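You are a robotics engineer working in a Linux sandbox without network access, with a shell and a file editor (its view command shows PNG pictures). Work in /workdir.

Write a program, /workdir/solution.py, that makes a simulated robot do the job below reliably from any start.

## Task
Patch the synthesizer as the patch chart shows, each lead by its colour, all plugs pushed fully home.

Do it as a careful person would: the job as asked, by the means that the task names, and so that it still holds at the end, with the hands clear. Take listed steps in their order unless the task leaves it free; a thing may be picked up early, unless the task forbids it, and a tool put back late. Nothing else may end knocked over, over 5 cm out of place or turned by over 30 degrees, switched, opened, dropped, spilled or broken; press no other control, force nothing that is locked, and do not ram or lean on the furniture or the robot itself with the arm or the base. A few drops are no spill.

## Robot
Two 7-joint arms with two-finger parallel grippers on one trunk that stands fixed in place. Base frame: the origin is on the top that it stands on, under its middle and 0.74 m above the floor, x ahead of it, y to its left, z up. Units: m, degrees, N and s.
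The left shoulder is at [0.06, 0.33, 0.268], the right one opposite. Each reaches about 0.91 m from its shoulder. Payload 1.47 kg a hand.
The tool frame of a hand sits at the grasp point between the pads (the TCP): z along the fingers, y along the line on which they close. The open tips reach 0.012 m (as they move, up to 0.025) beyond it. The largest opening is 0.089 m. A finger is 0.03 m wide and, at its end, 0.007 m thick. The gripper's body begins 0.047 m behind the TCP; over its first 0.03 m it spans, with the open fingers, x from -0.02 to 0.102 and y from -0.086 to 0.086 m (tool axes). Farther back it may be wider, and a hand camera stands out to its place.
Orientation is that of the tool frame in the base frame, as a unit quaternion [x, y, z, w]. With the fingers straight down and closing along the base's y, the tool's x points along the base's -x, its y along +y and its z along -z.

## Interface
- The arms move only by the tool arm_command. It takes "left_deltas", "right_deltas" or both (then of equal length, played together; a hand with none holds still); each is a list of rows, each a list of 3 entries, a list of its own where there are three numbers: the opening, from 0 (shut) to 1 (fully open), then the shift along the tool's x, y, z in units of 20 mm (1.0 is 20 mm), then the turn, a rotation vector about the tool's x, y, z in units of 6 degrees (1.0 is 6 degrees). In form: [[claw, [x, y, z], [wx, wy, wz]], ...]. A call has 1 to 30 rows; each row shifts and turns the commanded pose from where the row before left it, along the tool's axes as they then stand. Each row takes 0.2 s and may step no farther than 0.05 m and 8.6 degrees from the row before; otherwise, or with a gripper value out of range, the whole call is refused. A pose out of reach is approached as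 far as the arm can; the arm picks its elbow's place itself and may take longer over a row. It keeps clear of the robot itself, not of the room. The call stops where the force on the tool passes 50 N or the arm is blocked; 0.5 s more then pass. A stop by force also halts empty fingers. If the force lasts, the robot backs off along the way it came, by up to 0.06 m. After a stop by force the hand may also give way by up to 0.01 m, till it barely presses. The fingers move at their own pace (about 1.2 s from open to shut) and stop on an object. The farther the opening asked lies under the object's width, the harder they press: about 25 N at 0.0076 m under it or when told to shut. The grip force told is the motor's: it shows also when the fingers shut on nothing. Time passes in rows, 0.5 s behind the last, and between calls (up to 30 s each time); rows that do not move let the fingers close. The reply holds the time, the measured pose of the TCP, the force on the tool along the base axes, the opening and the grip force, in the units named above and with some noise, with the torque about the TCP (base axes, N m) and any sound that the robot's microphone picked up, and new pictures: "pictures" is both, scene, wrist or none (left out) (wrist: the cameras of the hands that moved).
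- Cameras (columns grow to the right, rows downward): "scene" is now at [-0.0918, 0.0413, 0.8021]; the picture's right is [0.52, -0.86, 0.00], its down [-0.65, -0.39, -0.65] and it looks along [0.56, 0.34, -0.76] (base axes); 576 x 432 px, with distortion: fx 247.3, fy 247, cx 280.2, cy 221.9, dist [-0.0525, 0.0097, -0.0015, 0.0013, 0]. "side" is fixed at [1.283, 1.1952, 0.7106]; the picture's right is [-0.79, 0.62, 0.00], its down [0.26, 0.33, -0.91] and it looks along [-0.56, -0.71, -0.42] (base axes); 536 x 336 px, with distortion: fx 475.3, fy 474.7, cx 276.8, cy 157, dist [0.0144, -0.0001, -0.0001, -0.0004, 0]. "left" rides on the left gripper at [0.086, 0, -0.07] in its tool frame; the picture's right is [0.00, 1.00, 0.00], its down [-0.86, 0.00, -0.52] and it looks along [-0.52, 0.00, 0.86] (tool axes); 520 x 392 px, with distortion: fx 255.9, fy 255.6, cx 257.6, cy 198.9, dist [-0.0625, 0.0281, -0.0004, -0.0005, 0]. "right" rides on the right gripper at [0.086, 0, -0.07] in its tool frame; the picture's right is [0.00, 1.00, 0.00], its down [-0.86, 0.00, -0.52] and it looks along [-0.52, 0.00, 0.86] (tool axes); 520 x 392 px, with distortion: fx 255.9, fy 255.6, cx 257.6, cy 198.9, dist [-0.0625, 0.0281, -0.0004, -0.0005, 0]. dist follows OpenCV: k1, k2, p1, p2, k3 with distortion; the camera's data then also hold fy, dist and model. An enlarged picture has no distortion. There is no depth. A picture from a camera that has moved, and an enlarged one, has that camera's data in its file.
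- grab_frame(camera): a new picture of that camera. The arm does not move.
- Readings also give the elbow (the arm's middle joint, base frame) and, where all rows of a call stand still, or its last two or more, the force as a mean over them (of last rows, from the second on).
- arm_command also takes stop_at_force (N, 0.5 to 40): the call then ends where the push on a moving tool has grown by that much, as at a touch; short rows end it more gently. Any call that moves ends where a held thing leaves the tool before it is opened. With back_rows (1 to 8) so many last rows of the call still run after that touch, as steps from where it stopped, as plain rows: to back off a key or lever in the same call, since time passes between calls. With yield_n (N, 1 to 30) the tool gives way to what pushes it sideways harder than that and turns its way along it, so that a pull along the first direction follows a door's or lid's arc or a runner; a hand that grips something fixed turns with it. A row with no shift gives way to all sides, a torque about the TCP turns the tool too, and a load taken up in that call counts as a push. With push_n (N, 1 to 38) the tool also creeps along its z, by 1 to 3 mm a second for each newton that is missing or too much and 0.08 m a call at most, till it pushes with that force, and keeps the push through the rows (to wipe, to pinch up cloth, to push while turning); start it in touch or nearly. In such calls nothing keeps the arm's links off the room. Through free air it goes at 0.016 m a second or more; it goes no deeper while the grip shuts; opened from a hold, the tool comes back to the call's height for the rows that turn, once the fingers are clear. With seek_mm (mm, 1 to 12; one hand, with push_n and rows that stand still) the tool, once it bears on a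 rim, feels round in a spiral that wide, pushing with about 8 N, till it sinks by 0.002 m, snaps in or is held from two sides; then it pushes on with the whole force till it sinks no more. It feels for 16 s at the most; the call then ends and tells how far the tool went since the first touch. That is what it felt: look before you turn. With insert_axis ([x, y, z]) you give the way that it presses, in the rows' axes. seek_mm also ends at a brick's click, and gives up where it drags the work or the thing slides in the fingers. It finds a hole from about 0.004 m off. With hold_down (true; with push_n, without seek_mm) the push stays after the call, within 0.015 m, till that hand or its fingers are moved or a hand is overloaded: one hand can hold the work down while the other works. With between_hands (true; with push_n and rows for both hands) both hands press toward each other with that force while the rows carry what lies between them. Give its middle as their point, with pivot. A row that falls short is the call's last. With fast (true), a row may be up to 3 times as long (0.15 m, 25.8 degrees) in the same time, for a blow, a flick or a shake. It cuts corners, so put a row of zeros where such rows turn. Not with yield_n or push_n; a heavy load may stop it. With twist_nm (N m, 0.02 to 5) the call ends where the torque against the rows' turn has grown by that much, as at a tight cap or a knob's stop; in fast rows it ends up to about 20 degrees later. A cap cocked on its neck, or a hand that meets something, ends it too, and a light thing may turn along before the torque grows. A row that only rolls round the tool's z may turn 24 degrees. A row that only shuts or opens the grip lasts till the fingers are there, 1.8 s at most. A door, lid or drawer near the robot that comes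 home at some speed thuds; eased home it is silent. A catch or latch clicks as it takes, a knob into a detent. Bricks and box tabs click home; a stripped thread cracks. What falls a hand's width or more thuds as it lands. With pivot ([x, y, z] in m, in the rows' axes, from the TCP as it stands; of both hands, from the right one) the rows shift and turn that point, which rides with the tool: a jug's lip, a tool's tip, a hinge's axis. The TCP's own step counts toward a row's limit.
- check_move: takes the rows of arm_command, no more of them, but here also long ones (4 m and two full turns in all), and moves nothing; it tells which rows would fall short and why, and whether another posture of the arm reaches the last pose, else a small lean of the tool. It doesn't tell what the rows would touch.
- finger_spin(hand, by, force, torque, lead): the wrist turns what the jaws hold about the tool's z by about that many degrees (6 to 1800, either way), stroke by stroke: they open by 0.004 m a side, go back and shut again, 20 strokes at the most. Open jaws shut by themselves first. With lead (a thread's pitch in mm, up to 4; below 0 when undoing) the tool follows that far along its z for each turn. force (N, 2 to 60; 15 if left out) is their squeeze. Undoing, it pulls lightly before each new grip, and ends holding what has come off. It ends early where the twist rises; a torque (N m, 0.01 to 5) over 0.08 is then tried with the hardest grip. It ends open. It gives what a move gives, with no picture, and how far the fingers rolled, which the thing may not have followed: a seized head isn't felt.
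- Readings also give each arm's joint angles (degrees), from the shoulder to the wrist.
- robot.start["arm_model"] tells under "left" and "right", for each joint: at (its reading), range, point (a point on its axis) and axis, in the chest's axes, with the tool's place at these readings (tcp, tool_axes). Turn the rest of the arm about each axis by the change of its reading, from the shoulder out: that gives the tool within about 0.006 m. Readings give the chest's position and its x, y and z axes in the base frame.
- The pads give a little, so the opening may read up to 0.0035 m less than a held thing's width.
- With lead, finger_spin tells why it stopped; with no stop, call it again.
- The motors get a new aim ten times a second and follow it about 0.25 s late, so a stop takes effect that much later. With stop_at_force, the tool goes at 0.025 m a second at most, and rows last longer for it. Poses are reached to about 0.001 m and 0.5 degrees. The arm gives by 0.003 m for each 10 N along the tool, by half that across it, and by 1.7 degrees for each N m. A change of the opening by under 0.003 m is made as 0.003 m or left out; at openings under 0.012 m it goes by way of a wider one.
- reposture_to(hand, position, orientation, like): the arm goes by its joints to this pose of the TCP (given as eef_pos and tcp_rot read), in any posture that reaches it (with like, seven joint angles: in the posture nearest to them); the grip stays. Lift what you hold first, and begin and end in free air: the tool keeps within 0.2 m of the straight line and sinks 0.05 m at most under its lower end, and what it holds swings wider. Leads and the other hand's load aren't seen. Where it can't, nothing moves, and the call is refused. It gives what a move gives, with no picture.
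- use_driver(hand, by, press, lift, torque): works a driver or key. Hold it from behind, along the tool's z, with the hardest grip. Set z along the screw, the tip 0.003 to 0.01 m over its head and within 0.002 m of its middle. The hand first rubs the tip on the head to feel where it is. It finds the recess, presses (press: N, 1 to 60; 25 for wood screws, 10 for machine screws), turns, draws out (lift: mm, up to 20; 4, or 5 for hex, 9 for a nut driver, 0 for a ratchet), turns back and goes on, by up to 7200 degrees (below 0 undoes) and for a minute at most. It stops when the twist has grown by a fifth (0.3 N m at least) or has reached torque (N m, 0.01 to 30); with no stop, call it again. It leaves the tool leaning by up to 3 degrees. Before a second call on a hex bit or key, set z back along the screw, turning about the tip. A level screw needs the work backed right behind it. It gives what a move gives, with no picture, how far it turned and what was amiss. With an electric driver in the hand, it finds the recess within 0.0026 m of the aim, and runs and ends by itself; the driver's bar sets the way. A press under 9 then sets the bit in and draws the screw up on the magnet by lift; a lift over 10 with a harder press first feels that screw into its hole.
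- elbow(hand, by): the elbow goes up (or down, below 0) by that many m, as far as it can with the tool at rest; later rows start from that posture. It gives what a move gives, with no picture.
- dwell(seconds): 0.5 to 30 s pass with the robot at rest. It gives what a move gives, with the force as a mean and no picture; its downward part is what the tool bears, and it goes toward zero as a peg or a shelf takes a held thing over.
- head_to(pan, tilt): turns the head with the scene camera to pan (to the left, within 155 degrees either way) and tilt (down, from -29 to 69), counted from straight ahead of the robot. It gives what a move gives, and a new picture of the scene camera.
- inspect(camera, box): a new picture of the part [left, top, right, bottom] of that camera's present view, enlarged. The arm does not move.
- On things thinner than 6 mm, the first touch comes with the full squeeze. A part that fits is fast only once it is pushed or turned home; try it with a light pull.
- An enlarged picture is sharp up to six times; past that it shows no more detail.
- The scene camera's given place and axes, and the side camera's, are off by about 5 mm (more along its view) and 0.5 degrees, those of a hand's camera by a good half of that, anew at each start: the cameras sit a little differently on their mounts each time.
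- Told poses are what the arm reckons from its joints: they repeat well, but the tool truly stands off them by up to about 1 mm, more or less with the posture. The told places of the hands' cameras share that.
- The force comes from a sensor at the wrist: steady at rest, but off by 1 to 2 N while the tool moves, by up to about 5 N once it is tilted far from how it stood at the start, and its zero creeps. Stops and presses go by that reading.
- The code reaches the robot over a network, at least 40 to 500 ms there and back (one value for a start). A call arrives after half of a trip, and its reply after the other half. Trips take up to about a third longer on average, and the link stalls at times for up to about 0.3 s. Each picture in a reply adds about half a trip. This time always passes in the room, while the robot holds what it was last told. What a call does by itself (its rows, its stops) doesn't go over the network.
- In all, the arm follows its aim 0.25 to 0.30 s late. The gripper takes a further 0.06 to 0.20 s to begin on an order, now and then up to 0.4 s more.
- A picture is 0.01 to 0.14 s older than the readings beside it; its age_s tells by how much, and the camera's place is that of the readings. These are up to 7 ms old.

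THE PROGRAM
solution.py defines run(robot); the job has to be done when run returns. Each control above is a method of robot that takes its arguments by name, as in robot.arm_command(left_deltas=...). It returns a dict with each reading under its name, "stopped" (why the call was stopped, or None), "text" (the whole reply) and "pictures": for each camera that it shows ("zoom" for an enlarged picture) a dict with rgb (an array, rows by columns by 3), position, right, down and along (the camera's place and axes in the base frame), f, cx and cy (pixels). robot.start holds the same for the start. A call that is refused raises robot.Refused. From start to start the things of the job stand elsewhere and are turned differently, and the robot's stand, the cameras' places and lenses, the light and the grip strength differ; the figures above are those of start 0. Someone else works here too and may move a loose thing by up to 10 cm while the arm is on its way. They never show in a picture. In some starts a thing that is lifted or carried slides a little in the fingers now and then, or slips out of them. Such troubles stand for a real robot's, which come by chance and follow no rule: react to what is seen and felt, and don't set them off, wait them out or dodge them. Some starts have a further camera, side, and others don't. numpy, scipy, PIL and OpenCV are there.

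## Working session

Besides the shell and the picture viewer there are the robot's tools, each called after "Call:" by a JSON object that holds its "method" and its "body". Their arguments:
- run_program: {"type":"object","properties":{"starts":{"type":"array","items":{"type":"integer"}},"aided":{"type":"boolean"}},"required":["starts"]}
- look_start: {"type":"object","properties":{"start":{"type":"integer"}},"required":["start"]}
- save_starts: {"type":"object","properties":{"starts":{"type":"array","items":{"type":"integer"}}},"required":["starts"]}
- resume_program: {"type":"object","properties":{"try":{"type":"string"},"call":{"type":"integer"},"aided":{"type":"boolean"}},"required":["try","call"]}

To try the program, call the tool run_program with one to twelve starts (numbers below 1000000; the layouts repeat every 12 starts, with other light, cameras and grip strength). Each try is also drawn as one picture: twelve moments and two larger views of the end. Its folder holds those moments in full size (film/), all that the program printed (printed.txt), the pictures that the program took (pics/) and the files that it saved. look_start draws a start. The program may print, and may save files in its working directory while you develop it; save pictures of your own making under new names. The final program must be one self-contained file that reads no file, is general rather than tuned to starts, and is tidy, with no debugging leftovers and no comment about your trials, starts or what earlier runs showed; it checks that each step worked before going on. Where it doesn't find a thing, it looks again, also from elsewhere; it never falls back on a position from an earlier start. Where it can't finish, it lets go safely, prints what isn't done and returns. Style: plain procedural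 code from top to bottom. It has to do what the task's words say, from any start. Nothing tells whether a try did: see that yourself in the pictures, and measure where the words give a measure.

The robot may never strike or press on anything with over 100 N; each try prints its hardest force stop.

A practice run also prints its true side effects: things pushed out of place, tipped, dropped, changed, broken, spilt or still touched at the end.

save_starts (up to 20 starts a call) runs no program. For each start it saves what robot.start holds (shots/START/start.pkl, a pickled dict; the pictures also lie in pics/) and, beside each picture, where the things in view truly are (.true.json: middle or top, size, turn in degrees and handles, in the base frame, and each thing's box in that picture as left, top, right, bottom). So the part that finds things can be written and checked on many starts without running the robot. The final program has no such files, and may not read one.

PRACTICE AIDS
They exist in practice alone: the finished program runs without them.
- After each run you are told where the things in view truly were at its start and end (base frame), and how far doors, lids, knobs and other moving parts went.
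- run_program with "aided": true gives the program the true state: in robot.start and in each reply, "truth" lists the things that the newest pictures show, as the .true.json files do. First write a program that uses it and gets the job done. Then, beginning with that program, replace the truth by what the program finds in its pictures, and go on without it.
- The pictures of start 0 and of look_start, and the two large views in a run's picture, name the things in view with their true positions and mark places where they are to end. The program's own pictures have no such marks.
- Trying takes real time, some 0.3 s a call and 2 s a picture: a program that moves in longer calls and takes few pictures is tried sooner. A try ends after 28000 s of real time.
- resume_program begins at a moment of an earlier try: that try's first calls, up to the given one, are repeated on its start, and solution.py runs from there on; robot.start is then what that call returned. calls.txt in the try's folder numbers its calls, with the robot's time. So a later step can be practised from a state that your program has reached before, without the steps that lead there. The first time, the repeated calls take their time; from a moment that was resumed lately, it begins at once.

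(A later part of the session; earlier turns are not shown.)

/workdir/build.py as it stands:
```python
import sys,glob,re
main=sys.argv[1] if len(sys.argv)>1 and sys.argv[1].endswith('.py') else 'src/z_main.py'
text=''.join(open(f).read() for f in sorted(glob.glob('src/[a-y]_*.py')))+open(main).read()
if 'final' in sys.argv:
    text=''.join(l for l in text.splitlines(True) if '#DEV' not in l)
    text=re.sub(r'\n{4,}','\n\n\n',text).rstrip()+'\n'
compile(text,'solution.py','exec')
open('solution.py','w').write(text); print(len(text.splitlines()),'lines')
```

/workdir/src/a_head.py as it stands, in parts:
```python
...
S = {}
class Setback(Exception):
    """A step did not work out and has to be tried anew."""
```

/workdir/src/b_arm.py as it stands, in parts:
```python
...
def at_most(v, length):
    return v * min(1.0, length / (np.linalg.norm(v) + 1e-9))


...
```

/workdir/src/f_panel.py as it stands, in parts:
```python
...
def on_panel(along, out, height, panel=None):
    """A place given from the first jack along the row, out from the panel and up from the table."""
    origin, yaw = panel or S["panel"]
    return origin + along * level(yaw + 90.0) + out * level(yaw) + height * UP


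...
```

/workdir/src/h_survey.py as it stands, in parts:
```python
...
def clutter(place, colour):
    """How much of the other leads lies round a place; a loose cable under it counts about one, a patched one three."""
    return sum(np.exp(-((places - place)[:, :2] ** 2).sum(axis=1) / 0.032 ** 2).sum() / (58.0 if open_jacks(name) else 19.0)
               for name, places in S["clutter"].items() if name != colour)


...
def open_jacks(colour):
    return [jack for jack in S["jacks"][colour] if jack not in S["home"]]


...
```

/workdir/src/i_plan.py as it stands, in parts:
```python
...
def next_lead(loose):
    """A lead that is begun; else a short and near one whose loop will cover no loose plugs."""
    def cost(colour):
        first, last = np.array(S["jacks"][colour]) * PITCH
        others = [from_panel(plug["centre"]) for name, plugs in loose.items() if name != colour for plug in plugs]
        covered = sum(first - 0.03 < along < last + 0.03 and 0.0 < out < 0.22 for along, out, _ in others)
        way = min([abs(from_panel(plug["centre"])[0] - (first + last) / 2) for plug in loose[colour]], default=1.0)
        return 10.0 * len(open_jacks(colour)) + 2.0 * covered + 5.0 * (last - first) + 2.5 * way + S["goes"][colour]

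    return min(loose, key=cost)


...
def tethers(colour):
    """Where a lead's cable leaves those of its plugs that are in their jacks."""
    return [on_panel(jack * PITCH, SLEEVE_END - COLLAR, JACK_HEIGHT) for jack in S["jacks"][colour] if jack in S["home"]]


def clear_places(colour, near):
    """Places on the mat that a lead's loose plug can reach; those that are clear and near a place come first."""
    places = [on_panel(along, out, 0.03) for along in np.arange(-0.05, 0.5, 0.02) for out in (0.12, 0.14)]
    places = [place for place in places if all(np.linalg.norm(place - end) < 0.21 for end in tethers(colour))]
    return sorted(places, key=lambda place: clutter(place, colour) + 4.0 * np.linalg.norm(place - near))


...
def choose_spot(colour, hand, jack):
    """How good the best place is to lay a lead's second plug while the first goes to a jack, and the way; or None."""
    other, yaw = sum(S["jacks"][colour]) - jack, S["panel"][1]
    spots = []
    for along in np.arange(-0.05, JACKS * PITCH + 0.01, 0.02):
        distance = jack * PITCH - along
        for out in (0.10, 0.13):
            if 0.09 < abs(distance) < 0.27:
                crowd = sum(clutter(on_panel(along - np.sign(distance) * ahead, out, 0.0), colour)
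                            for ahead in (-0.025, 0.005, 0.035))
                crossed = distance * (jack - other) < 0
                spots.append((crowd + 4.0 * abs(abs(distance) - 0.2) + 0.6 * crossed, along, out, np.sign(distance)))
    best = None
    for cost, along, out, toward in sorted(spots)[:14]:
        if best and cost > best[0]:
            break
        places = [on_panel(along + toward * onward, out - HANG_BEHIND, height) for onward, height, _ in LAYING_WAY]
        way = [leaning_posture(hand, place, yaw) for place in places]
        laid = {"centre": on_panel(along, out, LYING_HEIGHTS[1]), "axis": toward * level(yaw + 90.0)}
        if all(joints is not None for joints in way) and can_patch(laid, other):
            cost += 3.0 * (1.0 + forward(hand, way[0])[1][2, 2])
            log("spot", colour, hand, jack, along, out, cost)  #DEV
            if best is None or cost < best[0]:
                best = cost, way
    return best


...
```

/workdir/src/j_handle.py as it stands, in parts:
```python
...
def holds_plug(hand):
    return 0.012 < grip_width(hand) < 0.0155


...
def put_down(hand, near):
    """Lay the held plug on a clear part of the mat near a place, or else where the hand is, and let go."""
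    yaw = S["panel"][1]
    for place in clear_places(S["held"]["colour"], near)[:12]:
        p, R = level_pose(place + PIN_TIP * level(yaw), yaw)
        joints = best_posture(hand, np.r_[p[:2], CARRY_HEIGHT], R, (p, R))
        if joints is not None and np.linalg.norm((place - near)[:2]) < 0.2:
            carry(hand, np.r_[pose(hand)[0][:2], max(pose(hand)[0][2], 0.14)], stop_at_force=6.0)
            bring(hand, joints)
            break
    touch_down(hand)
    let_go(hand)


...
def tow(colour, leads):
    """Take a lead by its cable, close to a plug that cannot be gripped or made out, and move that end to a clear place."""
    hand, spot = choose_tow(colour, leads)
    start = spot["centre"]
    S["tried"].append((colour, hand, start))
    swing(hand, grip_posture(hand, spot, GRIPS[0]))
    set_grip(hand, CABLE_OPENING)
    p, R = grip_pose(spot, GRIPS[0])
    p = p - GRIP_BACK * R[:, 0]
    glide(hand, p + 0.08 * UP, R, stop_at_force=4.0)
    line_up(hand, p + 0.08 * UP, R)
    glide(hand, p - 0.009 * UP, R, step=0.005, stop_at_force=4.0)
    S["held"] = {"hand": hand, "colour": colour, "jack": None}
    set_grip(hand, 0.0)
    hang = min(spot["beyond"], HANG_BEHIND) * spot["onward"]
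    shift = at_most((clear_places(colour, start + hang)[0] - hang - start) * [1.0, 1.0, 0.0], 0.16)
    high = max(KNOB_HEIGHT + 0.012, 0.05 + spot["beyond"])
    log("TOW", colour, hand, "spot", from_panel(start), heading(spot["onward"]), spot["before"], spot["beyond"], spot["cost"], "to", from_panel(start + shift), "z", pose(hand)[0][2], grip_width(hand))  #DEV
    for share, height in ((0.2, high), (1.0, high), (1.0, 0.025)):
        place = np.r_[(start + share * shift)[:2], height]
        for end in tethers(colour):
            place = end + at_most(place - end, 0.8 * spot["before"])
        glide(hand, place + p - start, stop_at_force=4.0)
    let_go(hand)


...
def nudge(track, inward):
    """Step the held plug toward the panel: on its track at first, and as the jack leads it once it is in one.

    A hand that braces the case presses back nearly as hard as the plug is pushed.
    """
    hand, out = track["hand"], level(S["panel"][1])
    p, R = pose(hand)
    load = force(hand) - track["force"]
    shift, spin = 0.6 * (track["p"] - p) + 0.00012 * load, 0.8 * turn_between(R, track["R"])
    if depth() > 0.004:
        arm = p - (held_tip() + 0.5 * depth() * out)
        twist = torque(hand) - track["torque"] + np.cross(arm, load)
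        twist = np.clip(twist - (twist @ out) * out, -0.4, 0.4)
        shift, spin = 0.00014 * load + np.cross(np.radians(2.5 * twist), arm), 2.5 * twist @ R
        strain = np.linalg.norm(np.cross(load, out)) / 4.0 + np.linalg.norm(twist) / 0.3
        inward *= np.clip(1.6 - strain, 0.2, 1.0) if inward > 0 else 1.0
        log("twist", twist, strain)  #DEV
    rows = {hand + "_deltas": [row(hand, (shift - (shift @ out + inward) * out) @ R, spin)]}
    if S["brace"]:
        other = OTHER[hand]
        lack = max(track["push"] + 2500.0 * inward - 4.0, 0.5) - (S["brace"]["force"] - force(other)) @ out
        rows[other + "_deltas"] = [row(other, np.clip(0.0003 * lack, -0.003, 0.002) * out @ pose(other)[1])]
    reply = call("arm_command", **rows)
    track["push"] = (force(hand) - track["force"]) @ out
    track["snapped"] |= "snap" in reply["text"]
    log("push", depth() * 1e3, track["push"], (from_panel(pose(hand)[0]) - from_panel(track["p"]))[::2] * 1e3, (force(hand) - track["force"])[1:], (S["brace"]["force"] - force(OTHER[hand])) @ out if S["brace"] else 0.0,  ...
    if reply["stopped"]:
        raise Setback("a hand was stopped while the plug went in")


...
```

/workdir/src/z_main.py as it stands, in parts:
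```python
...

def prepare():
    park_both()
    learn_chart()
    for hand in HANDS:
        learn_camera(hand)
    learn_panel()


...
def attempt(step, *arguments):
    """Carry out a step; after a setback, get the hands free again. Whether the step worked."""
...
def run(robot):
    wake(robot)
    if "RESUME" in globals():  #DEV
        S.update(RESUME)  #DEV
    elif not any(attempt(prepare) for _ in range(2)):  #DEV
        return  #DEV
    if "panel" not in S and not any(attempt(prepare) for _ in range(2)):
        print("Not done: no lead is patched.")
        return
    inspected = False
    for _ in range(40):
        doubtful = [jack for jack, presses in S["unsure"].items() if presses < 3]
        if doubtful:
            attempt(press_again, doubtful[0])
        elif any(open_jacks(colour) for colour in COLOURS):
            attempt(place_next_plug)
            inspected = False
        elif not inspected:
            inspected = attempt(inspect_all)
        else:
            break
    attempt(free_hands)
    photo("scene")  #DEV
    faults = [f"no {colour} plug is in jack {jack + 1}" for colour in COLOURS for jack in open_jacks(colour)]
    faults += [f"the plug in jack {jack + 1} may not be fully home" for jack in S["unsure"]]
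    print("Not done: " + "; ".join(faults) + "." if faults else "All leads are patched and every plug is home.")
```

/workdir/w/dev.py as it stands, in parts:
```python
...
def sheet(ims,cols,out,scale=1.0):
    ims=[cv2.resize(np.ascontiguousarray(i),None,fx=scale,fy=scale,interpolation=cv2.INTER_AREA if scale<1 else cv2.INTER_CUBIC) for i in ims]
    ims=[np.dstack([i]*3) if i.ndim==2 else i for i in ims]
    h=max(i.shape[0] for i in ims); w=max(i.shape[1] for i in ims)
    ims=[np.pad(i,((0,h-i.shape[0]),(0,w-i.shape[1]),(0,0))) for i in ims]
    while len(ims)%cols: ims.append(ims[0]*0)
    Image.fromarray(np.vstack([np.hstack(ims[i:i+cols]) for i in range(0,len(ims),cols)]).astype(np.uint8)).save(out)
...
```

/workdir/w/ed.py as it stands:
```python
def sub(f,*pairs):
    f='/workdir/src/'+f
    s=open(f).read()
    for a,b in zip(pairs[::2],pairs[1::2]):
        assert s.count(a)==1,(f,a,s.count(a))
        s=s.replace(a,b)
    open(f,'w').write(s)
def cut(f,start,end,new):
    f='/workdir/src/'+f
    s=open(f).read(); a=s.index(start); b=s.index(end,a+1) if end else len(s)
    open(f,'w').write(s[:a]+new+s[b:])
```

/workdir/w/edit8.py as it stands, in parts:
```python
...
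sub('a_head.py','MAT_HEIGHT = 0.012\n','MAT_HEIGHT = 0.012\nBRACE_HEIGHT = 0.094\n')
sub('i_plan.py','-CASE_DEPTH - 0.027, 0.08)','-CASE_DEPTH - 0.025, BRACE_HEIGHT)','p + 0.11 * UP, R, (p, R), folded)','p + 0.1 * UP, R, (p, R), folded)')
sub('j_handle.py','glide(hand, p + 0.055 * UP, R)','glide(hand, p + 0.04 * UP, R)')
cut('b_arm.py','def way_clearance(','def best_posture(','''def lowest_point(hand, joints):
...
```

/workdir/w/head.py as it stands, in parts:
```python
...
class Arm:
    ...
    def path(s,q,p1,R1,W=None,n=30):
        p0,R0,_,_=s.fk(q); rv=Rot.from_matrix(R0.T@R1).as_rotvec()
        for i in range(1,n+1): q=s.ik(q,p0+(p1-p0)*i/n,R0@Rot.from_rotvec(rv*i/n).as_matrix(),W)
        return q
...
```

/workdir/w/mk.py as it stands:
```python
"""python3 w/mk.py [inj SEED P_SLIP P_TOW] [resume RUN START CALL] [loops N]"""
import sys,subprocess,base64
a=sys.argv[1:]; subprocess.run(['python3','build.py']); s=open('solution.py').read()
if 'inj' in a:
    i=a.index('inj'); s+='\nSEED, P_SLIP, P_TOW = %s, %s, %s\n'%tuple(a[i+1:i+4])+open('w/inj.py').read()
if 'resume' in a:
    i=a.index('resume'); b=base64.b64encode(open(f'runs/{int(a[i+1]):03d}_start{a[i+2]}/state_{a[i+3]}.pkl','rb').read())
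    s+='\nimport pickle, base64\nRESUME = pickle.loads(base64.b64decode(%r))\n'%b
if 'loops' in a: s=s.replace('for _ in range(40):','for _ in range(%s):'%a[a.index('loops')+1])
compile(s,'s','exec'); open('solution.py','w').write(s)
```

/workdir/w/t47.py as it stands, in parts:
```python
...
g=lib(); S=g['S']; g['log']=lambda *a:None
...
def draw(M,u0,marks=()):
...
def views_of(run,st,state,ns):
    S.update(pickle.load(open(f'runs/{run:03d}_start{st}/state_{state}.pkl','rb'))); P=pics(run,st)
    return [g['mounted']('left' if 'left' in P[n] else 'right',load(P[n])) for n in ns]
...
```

```bash
cd /workdir; cat w/t49.py; cat w/t48.py | head -50; cat w/inj.py; for s in 115 117 128 132; do grep -E "MAP|TOW" runs/026_start$s/log.txt | cut -c1-220; echo; done
```

```text
import sys; sys.path.insert(0,'w')
from t47 import *
for run,st,state,ns,near,c in eval(sys.argv[1]):
    views=views_of(run,st,state,ns); M=g['map_leads'](views,g['on_panel'](*near))
    for s in g['cable_spots'](c,M)[:12:2]: print(g['from_panel'](s['centre']).round(3),round(g['heading'](s['onward'])),[round(float(s[k]),3) for k in ('before','beyond','cost')])
    print()
import sys; sys.path.insert(0,'w')
from t47 import *
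run,st,state,ns,near=eval(sys.argv[1])
views=views_of(run,st,state,ns); M=g['map_leads'](views,g['on_panel'](*near))
im=draw(M,near[0]); print([g['from_panel'](v['position']).round(2).tolist() for v in views])
sheet([v['rgb'] for v in views]+[cv2.resize(im,(422,392),interpolation=cv2.INTER_AREA)],3,'w/a.png',float(sys.argv[2]) if len(sys.argv)>2 else 1.0)
# appended to a dev build: made-up slips and tows, to practise the recovery
_chance = np.random.default_rng(SEED)
_call, _pick_up, _choose_job = call, pick_up, choose_job


def call(control, **arguments):
    held = S.get("held")
    if held and "centre" in held and held["jack"] is None and S.get("fuse") is not None and control in ("arm_command", "reposture_to"):
        S["fuse"] -= 1
        if S["fuse"] < 0:
            S["fuse"] = None
            hand = held["hand"]
            log("INJECT slip", from_panel(pose(hand)[0]))
            _call("arm_command", **{hand + "_deltas": [[0.019 / 0.089, STILL, STILL]]})
            _call("arm_command", **{hand + "_deltas": [[0.0, STILL, STILL]]})
            if control == "arm_command":
                return dict(S["now"], stopped="the held thing left the tool")
    return _call(control, **arguments)


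def pick_up(hand, plug, grip):
    S["fuse"] = None
    _pick_up(hand, plug, grip)
    if _chance.uniform() < P_SLIP:
        S["fuse"] = int(_chance.integers(1, 12 if len(open_jacks(plug["colour"])) == 2 else 6))


def choose_job(plugs):
    if S.pop("force_tow", False):
        return None
    if plugs and len(open_jacks(plugs[0]["colour"])) == 1 and _chance.uniform() < P_TOW:
        log("INJECT tow")
        S["force_tow"] = True
        return None
    return _choose_job(plugs)
 267.5 MAP [0.1097, 0.1, 0.0] 5 {'red': 0, 'orange': 0, 'yellow': 2428, 'green': 835, 'blue': 1093, 'purple': 1445}
 283.6 TOW blue right spot [0.1336, 0.0519, 0.0219] -169.6849 0.2837 0.0079 0.0079 to [0.2514, 0.1277, 0.0219] z 0.0409 0.0032
 327.7 MAP [0.178, 0.1, 0.0] 5 {'red': 0, 'orange': 0, 'yellow': 2325, 'green': 1557, 'blue': 1476, 'purple': 1576}
 344.6 TOW blue left spot [0.2344, 0.1024, 0.017] 137.4909 0.3041 0.0651 0.0651 to [0.2082, 0.1658, 0.017] z 0.0368 0.0064
1296.4 MAP [0.2789, 0.1, 0.0] 5 {'red': 0, 'orange': 2213, 'yellow': 1439, 'green': 1472, 'blue': 1770, 'purple': 1900}
1313.3 TOW orange left spot [0.3327, 0.0938, 0.018] 137.172 0.3207 0.0792 0.0792 to [0.1781, 0.135, 0.018] z 0.0367 0.0084
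1377.6 MAP [0.1996, 0.1042, 0.0] 5 {'red': 0, 'orange': 2009, 'yellow': 2422, 'green': 935, 'blue': 1391, 'purple': 1889}
1395.0 TOW orange right spot [0.2293, 0.1835, 0.0146] -99.2052 0.2733 0.0597 0.1055 to [0.089, 0.1494, 0.0146] z 0.0373 0.0036
1478.3 MAP [0.2154, 0.1, 0.0] 5 {'red': 0, 'orange': 2005, 'yellow': 2460, 'green': 1070, 'blue': 1263, 'purple': 1808}
1496.2 TOW orange right spot [0.2136, 0.0803, 0.0167] 111.0659 0.2918 0.0 0.0936 to [0.0614, 0.1298, 0.0167] z 0.0446 0.0028
1728.6 MAP [0.197, 0.1, 0.0] 5 {'red': 1364, 'orange': 2077, 'yellow': 2634, 'green': 1266, 'blue': 1554, 'purple': 1916}
1746.8 TOW orange right spot [0.1619, 0.1709, 0.0364] -85.4962 0.1639 0.0226 0.0429 to [0.2725, 0.1381, 0.0364] z 0.0466 0.0032
1785.2 MAP [0.2181, 0.1, 0.0] 5 {'red': 865, 'orange': 2170, 'yellow': 2302, 'green': 1179, 'blue': 1268, 'purple': 1947}
1833.8 MAP [0.2165, 0.1, 0.0] 5 {'red': 863, 'orange': 1708, 'yellow': 2357, 'green': 1091, 'blue': 1394, 'purple': 1840}
1850.6 TOW orange left spot [0.2488, 0.1614, 0.0272] 41.6449 0.167 0.0589 0.0701 to [0.2307, 0.0961, 0.0272] z 0.0396 0.0028
1903.2 MAP [0.2142, 0.1, 0.0] 5 {'red': 956, 'orange': 1821, 'yellow': 2476, 'green': 1218, 'blue': 1480, 'purple': 1993}

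1202.0 MAP [0.1608, 0.1051, 0.0] 5 {'red': 0, 'orange': 1578, 'yellow': 2456, 'green': 2192, 'blue': 1472, 'purple': 1320}
1222.3 TOW yellow right spot [0.0578, 0.1387, 0.0321] -99.559 0.3763 0.0308 0.042 to [0.2178, 0.1408, 0.0321] z 0.0497 0.0

 253.9 MAP [0.1021, 0.1, 0.0] 5 {'red': 0, 'orange': 0, 'yellow': 2669, 'green': 379, 'blue': 1688, 'purple': 1605}
 498.2 MAP [0.3142, 0.1026, 0.0] 5 {'red': 0, 'orange': 1850, 'yellow': 602, 'green': 1868, 'blue': 1043, 'purple': 236}
 515.4 TOW orange left spot [0.3888, 0.1368, 0.0171] 104.0684 0.3097 0.0539 0.0539 to [0.2977, 0.1529, 0.0171] z 0.0372 0.0079
 551.3 MAP [0.2638, 0.1107, 0.0] 5 {'red': 0, 'orange': 1771, 'yellow': 958, 'green': 1848, 'blue': 1913, 'purple': 387}
 567.0 TOW orange left spot [0.3092, 0.1535, 0.0163] 114.2325 0.3083 0.0562 0.0562 to [0.2987, 0.1629, 0.0163] z 0.037 0.0079
 598.2 MAP [0.2644, 0.1139, 0.0] 5 {'red': 0, 'orange': 1804, 'yellow': 974, 'green': 1842, 'blue': 1893, 'purple': 376}
 615.0 TOW orange left spot [0.3359, 0.1481, 0.0304] 112.0324 0.3478 0.0119 0.0525 to [0.3189, 0.1444, 0.0304] z 0.0446 0.0132
 883.9 MAP [0.3455, 0.1058, 0.0] 5 {'red': 0, 'orange': 1980, 'yellow': 2471, 'green': 1438, 'blue': 158, 'purple': 150}
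 901.6 TOW yellow left spot [0.4171, 0.1361, 0.0342] 94.6757 0.3399 0.028 0.0626 to [0.4221, 0.1422, 0.0342] z 0.0508 0.0
 992.5 MAP [0.2206, 0.1, 0.0] 5 {'red': 0, 'orange': 1825, 'yellow': 2202, 'green': 1792, 'blue': 1717, 'purple': 466}
1009.3 TOW yellow right spot [0.0742, 0.0504, 0.0274] -130.4348 0.2419 0.077 0.077 to [0.1992, 0.1502, 0.0274] z 0.0407 0.0026
1048.0 MAP [0.2132, 0.1287, 0.0] 5 {'red': 0, 'orange': 1900, 'yellow': 2287, 'green': 1694, 'blue': 1643, 'purple': 585}
1066.9 TOW yellow left spot [0.1473, 0.1777, 0.0317] -179.5544 0.3213 0.0331 0.0331 to [0.1901, 0.1731, 0.0317] z 0.0499 0.0
1898.3 MAP [0.0513, 0.1, 0.0] 5 {'red': 1524, 'orange': 1113, 'yellow': 1293, 'green': 1755, 'blue': 1307, 'purple': 1}

 195.5 MAP [0.2544, 0.1, 0.0] 5 {'red': 0, 'orange': 0, 'yellow': 696, 'green': 1981, 'blue': 1212, 'purple': 410}
 215.2 TOW green left spot [0.3443, 0.1203, 0.0285] 104.0655 0.3492 0.0171 0.0171 to [0.2334, 0.1238, 0.0285] z 0.0441 0.0137
 261.0 MAP [0.1935, 0.1, 0.0] 5 {'red': 0, 'orange': 0, 'yellow': 1293, 'green': 1816, 'blue': 987, 'purple': 1207}
 282.8 TOW green left spot [0.207, 0.1119, 0.0176] 82.7998 0.3033 0.0599 0.0599 to [0.1907, 0.1112, 0.0176] z 0.0373 0.0075
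 327.4 MAP [0.1888, 0.1, 0.0] 5 {'red': 0, 'orange': 0, 'yellow': 1611, 'green': 1917, 'blue': 974, 'purple': 1402}
 348.7 TOW green left spot [0.2298, 0.1153, 0.0264] 81.6546 0.347 0.014 0.0598 to [0.2362, 0.1177, 0.0264] z 0.05 0.0
 435.4 MAP [0.182, 0.1, 0.0] 5 {'red': 0, 'orange': 0, 'yellow': 2117, 'green': 1947, 'blue': 951, 'purple': 1796}
1886.1 MAP [0.0614, 0.1, 0.0] 5 {'red': 1755, 'orange': 908, 'yellow': 1430, 'green': 2175, 'blue': 1680, 'purple': 0}
```

```bash
cd /workdir; cat w/t47.py; for s in 115 117 128 132; do echo S$s; awk '/STATE/{st=$3} /grab_frame/{p=p" "$NF} /loose/{p=""} /MAP/{print st, p, $3,$4,$5; p=""}' runs/026_start$s/log.txt; done
```

```text
import sys; sys.path.insert(0,'w')
from dev import *
import time
g=lib(); S=g['S']; g['log']=lambda *a:None
C={'red':(230,0,0),'orange':(255,140,0),'yellow':(200,200,0),'green':(0,160,0),'blue':(0,70,255),'purple':(160,0,200)}
def draw(M,u0,marks=()):
    im=np.full((520,560,3),255,np.uint8); k=1300
    top=lambda q:(int(280-(q[0]-u0)*k),int(345-q[1]*k)); side=lambda q:(int(280-(q[0]-u0)*k),int(515-q[2]*k))
    cv2.line(im,(0,345),(560,345),(0,0,0)); cv2.line(im,(0,499),(560,499),(0,0,0))
    for thin in (0,1):
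        for c,p in M.items():
            if len(p)<5: continue
            col=C[c] if thin else tuple(int(190+x*.25) for x in C[c])
            for q in g['from_panel'](g['centre_line'](p) if thin else p):
                for f in (top,side): cv2.circle(im,f(q),2,col,-1)
    for m in marks:
        for f in (top,side): cv2.circle(im,f(g['from_panel'](m)),7,(0,0,0),1)
    return im
def views_of(run,st,state,ns):
    S.update(pickle.load(open(f'runs/{run:03d}_start{st}/state_{state}.pkl','rb'))); P=pics(run,st)
    return [g['mounted']('left' if 'left' in P[n] else 'right',load(P[n])) for n in ns]
if __name__=='__main__':
    ims=[]
    for run,st,state,ns,near in eval(sys.argv[1]):
        views=views_of(run,st,state,ns)
        print([g['from_panel'](v['position']).round(2).tolist() for v in views])
        t=time.time(); M=g['map_leads'](views,g['on_panel'](*near)); print(time.time()-t,{c:len(p) for c,p in M.items()})
        ims.append(draw(M,near[0]))
    sheet(ims,len(ims),'w/a.png')
S115
180  53 54 55 56 57 [0.1097, 0.1, 0.0]
210  64 65 66 67 68 [0.178, 0.1, 0.0]
1019  237 238 239 240 241 [0.2789, 0.1, 0.0]
1076  262 263 264 265 266 [0.1996, 0.1042, 0.0]
1152  293 294 295 296 297 [0.2154, 0.1, 0.0]
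1356  336 337 338 339 340 [0.197, 0.1, 0.0]
1391  347 348 349 350 351 [0.2181, 0.1, 0.0]
1432  363 364 365 366 367 [0.2165, 0.1, 0.0]
1484  384 385 386 387 388 [0.2142, 0.1, 0.0]
S117
801  157 158 159 160 161 [0.1608, 0.1051, 0.0]
S128
183  54 55 56 57 58 [0.1021, 0.1, 0.0]
399  101 102 103 104 105 [0.3142, 0.1026, 0.0]
429  112 113 114 115 116 [0.2638, 0.1107, 0.0]
461  123 124 125 126 127 [0.2644, 0.1139, 0.0]
709  186 187 188 189 190 [0.3455, 0.1058, 0.0]
776  209 210 211 212 213 [0.2206, 0.1, 0.0]
805  220 221 222 223 224 [0.2132, 0.1287, 0.0]
1548  377 378 379 380 381 [0.0513, 0.1, 0.0]
S132
112  29 30 31 32 33 [0.2544, 0.1, 0.0]
147  40 41 42 43 44 [0.1935, 0.1, 0.0]
181  51 52 53 54 55 [0.1888, 0.1, 0.0]
248  74 75 76 77 78 [0.182, 0.1, 0.0]
1281  284 285 286 287 288 [0.0614, 0.1, 0.0]
```

```bash
cd /workdir; cat > w/t50.py <<'E'
import sys; sys.path.insert(0,'w')
from t47 import *
from scipy.spatial.distance import cdist
cases=[(115,180,53,0.11,'blue'),(115,210,64,.178,'blue'),(117,801,157,.16,'yellow'),(128,461,123,.264,'orange'),(128,709,186,.345,'yellow'),(128,805,220,.213,'yellow'),(132,112,29,.254,'green'),(132,181,51,.189,'green')]
ims=[]
for st,state,n,u,c in cases:
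    views=views_of(26,st,state,range(n,n+5)); M=g['map_leads'](views,g['on_panel'](u,0.1,0))
    line=g['centre_line'](M[c]); cnt=(cdist(line,M[c])<0.009).sum(axis=1)
    sp=g['cable_spots'](c,M)
    print(st,state,c,np.percentile(cnt,[10,50,70,80,90,100]))
    im=draw({c:M[c]},u,[sp[0]['centre']]); k=1300
    for q in g['from_panel'](line[cnt>THICK if (THICK:=int(sys.argv[1])) else 0] if 0 else line[cnt>int(sys.argv[1])]):
        cv2.circle(im,(int(280-(q[0]-u)*k),int(345-q[1]*k)),2,(0,0,0),-1); cv2.circle(im,(int(280-(q[0]-u)*k),int(515-q[2]*k)),2,(0,0,0),-1)
    ims.append(im)
sheet(ims,4,'w/a.png',0.8)
E
sed -i 's/line\[cnt>THICK if (THICK:=int(sys.argv\[1\])) else 0\] if 0 else //' w/t50.py; python3 w/t50.py 130
```

```text
115 180 blue [ 10.   16.  140.8 151.2 168.4 182. ]
115 210 blue [ 14. 111. 152. 160. 168. 182.]
117 801 yellow [ 51.   61.  149.6 162.6 175.2 189. ]
128 461 orange [ 35.  45. 126. 143. 157. 177.]
128 709 yellow [ 51.  65. 137. 165. 176. 188.]
128 805 yellow [ 50.   72.   99.6 136.2 159.4 188. ]
132 112 green [ 36.6  45.  147.2 159.8 171.2 182. ]
132 181 green [ 35.5  49.  122.  148.  169.5 189. ]
```

View /workdir/w/a.png

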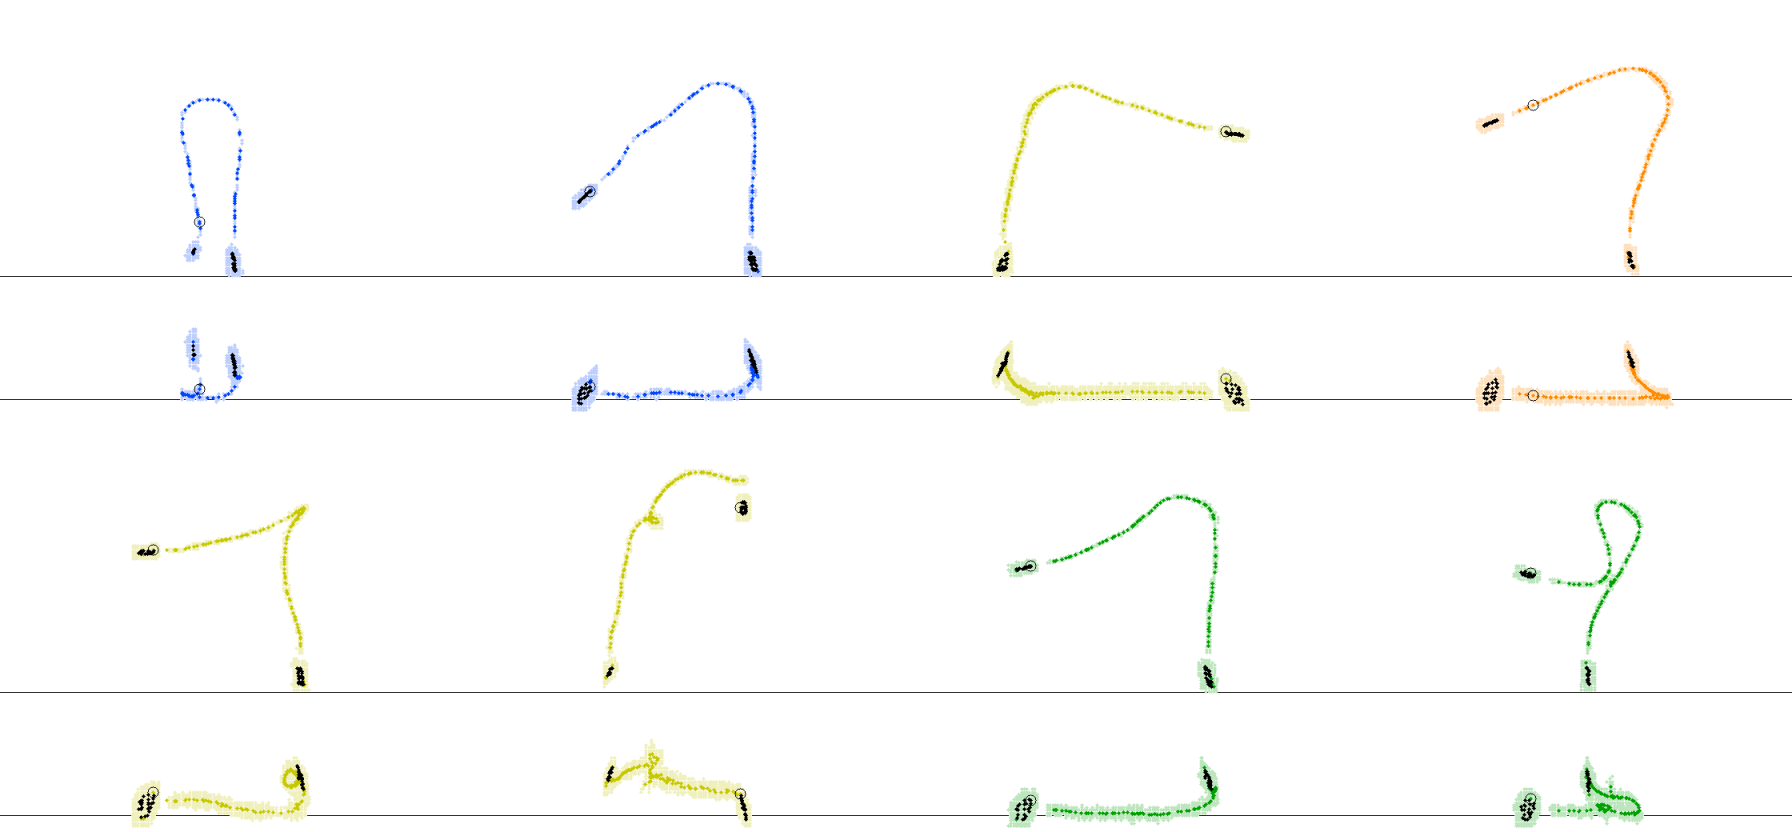

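```bash
cd /workdir; python3 - <<'E'
import sys; sys.path.insert(0,'w')
from ed import sub,cut
sub('i_plan.py',
'''def clear_places(colour, near):
    """Places on the mat that a lead's loose plug can reach; those that are clear and near a place come first."""
    places = [on_panel(along, out, 0.03) for along in np.arange(-0.05, 0.5, 0.02) for out in (0.12, 0.14)]
    places = [place for place in places if all(np.linalg.norm(place - end) < 0.21 for end in tethers(colour))]
    return sorted(places, key=lambda place: clutter(place, colour) + 4.0 * np.linalg.norm(place - near))
''',
'''def clear_places(colour, near, leash):
    """Places on the mat within some length of a lead's patched plug; those that are clear and near a place come first."""
    places = [on_panel(along, out, 0.03) for along in np.arange(-0.05, 0.5, 0.02) for out in (0.12, 0.14)]
    places = [place for place in places if all(np.linalg.norm(place - end) < leash for end in tethers(colour))]
    return sorted(places, key=lambda place: clutter(place, colour) + 2.5 * np.linalg.norm(place - near))
''',
'''    spots = []
    for place, length, near in zip(line, lengths, gaps < 0.016):
        onward = (lengths[near] - lengths[near].mean()) @ line[near]
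        if length > 0.08 and near.sum() > 3 and abs(onward[2]) < np.linalg.norm(onward[:2]):
''',
'''    barrels = np.sum(cdist(line, leads[colour]) < 0.009, axis=1) > 135
    bare = ~np.any(gaps[:, barrels] < 0.028, axis=1) & (lengths > 0.08)
    spots = []
    for place, length, near in zip(line[bare], lengths[bare], gaps[bare] < 0.016):
        onward = (lengths[near] - lengths[near].mean()) @ line[near]
        if near.sum() > 3 and abs(onward[2]) < np.linalg.norm(onward[:2]):
''',
'''        return 10.0 * len(open_jacks(colour)) + 2.0 * covered + 5.0 * (last - first) + 2.5 * way + S["goes"][colour]
''',
'''        goes = S["goes"][colour]
        return (10.0 * len(open_jacks(colour)) + 2.0 * covered + 5.0 * (last - first) + 2.5 * way
                - 8.0 * (goes > 0) + 12.0 * (goes // 7))
''',
'''    """A lead that is begun; else a short and near one whose loop will cover no loose plugs."""''',
'''    """A lead that is begun, unless it keeps failing; else a short and near one whose loop will cover no loose plugs."""''')
sub('j_handle.py',
'clear_places(S["held"]["colour"], near)[:12]','clear_places(S["held"]["colour"], near, 0.21)[:12]',
'''    shift = at_most((clear_places(colour, start + hang)[0] - hang - start) * [1.0, 1.0, 0.0], 0.16)
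''','''    shift = at_most((clear_places(colour, start + hang, 0.26)[0] - hang - start) * [1.0, 1.0, 0.0], 0.22)
''',
'''    if reply["stopped"]:
        raise Setback("a hand was stopped while the plug went in")
''','''    if reply["stopped"] or not holds_plug(hand):
        raise Setback("the plug has caught or slipped while it went in")
''')
E
python3 build.py; python3 w/t50.py 135; grep -h "#" runs/021_start1*/log.txt | awk '/arm/{print}' | grep -B0 -E "0\.01[0-9]+ " | awk '{for(i=1;i<=NF;i++) if($i ~ /^0\.01[0-9]+$/) print $i}' | sort | uniq -c
```

```text
1733 lines
115 180 blue [ 10.   16.  140.8 151.2 168.4 182. ]
115 210 blue [ 14. 111. 152. 160. 168. 182.]
117 801 yellow [ 51.   61.  149.6 162.6 175.2 189. ]
128 461 orange [ 35.  45. 126. 143. 157. 177.]
128 709 yellow [ 51.  65. 137. 165. 176. 188.]
128 805 yellow [ 50.   72.   99.6 136.2 159.4 188. ]
132 112 green [ 36.6  45.  147.2 159.8 171.2 182. ]
132 181 green [ 35.5  49.  122.  148.  169.5 189. ]
    456 0.0135
    193 0.0136
    232 0.0137
    820 0.0139
    974 0.014
```

View /workdir/w/a.png

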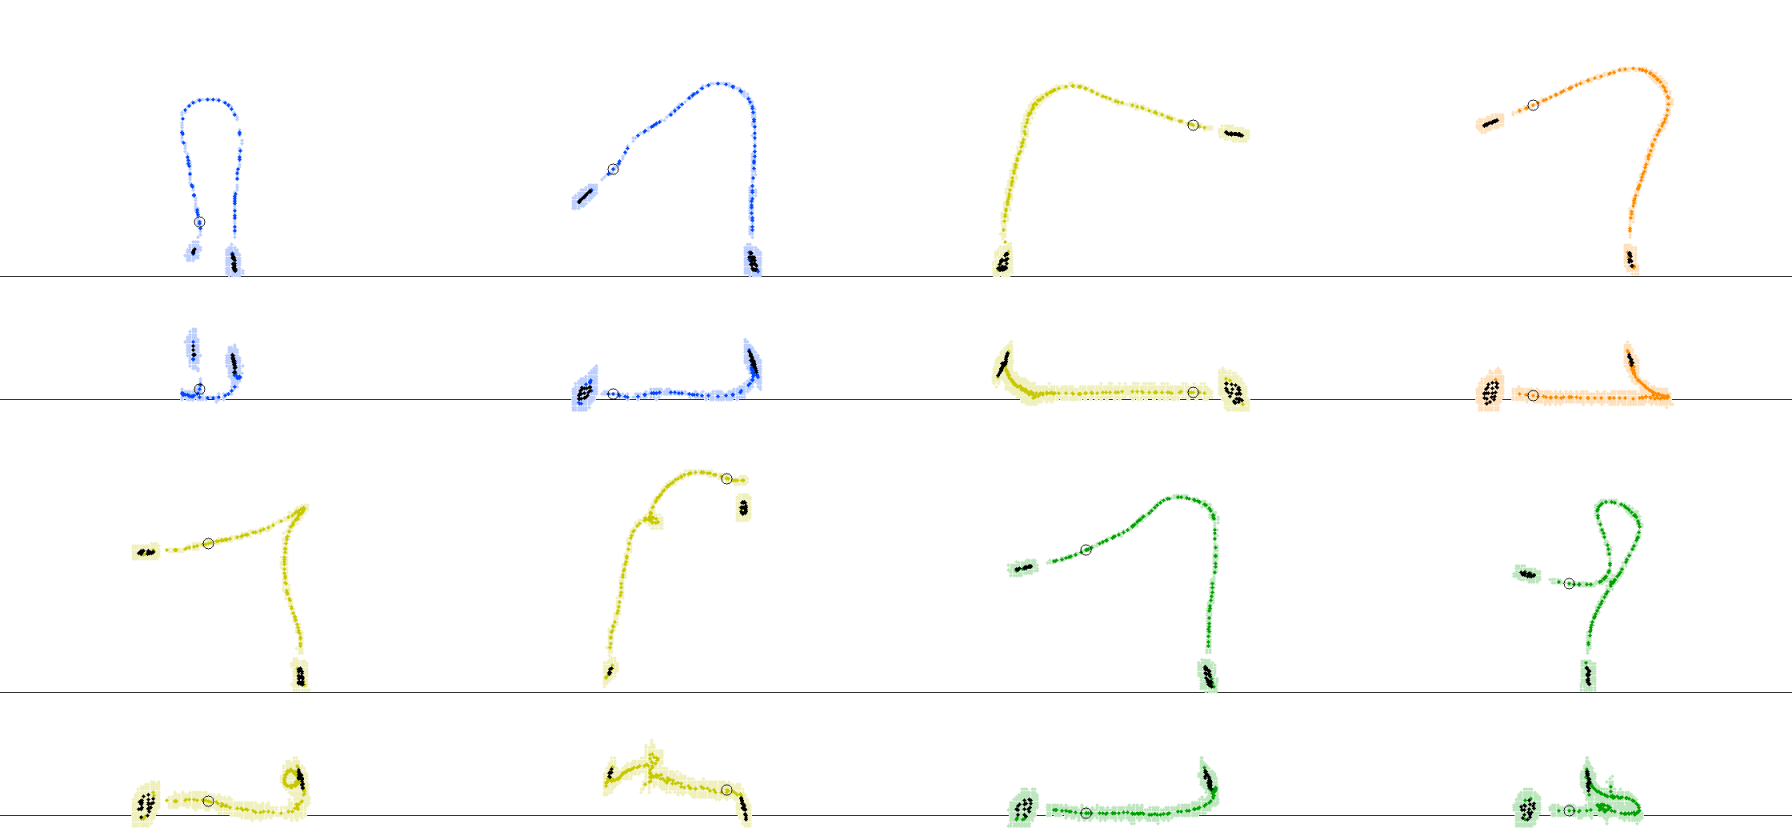

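```bash
cd /workdir; python3 - <<'E'
import sys; sys.path.insert(0,'w')
from ed import sub,cut
sub('i_plan.py','12.0 * (goes // 7)','20.0 * (goes // 7)')
sub('z_main.py','for _ in range(40):','for _ in range(50):',
'''    if "RESUME" in globals():  #DEV
        S.update(RESUME)  #DEV
    elif not any(attempt(prepare) for _ in range(2)):  #DEV
        return  #DEV
    if "panel" not in S and not any(attempt(prepare) for _ in range(2)):
''','''    if not any(attempt(prepare) for _ in range(2)):
''',
'''def prepare():
''','''def prepare():
    if "RESUME" in globals():  #DEV
        return S.update(RESUME)  #DEV
''')
E
sed -i "s/range(40)/range(50)/" w/mk.py; python3 build.py; tail -30 solution.py
```

```text
1731 lines
            free_hands()
            break
        except (Setback, S["robot"].Refused):
            if S["held"]:
                let_go(S["held"]["hand"])
    return False


def run(robot):
    wake(robot)
    if not any(attempt(prepare) for _ in range(2)):
        print("Not done: no lead is patched.")
        return
    inspected = False
    for _ in range(50):
        doubtful = [jack for jack, presses in S["unsure"].items() if presses < 3]
        if doubtful:
            attempt(press_again, doubtful[0])
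        elif any(open_jacks(colour) for colour in COLOURS):
            attempt(place_next_plug)
            inspected = False
        elif not inspected:
            inspected = attempt(inspect_all)
        else:
            break
    attempt(free_hands)
    photo("scene")  #DEV
    faults = [f"no {colour} plug is in jack {jack + 1}" for colour in COLOURS for jack in open_jacks(colour)]
    faults += [f"the plug in jack {jack + 1} may not be fully home" for jack in S["unsure"]]
    print("Not done: " + "; ".join(faults) + "." if faults else "All leads are patched and every plug is home.")
```

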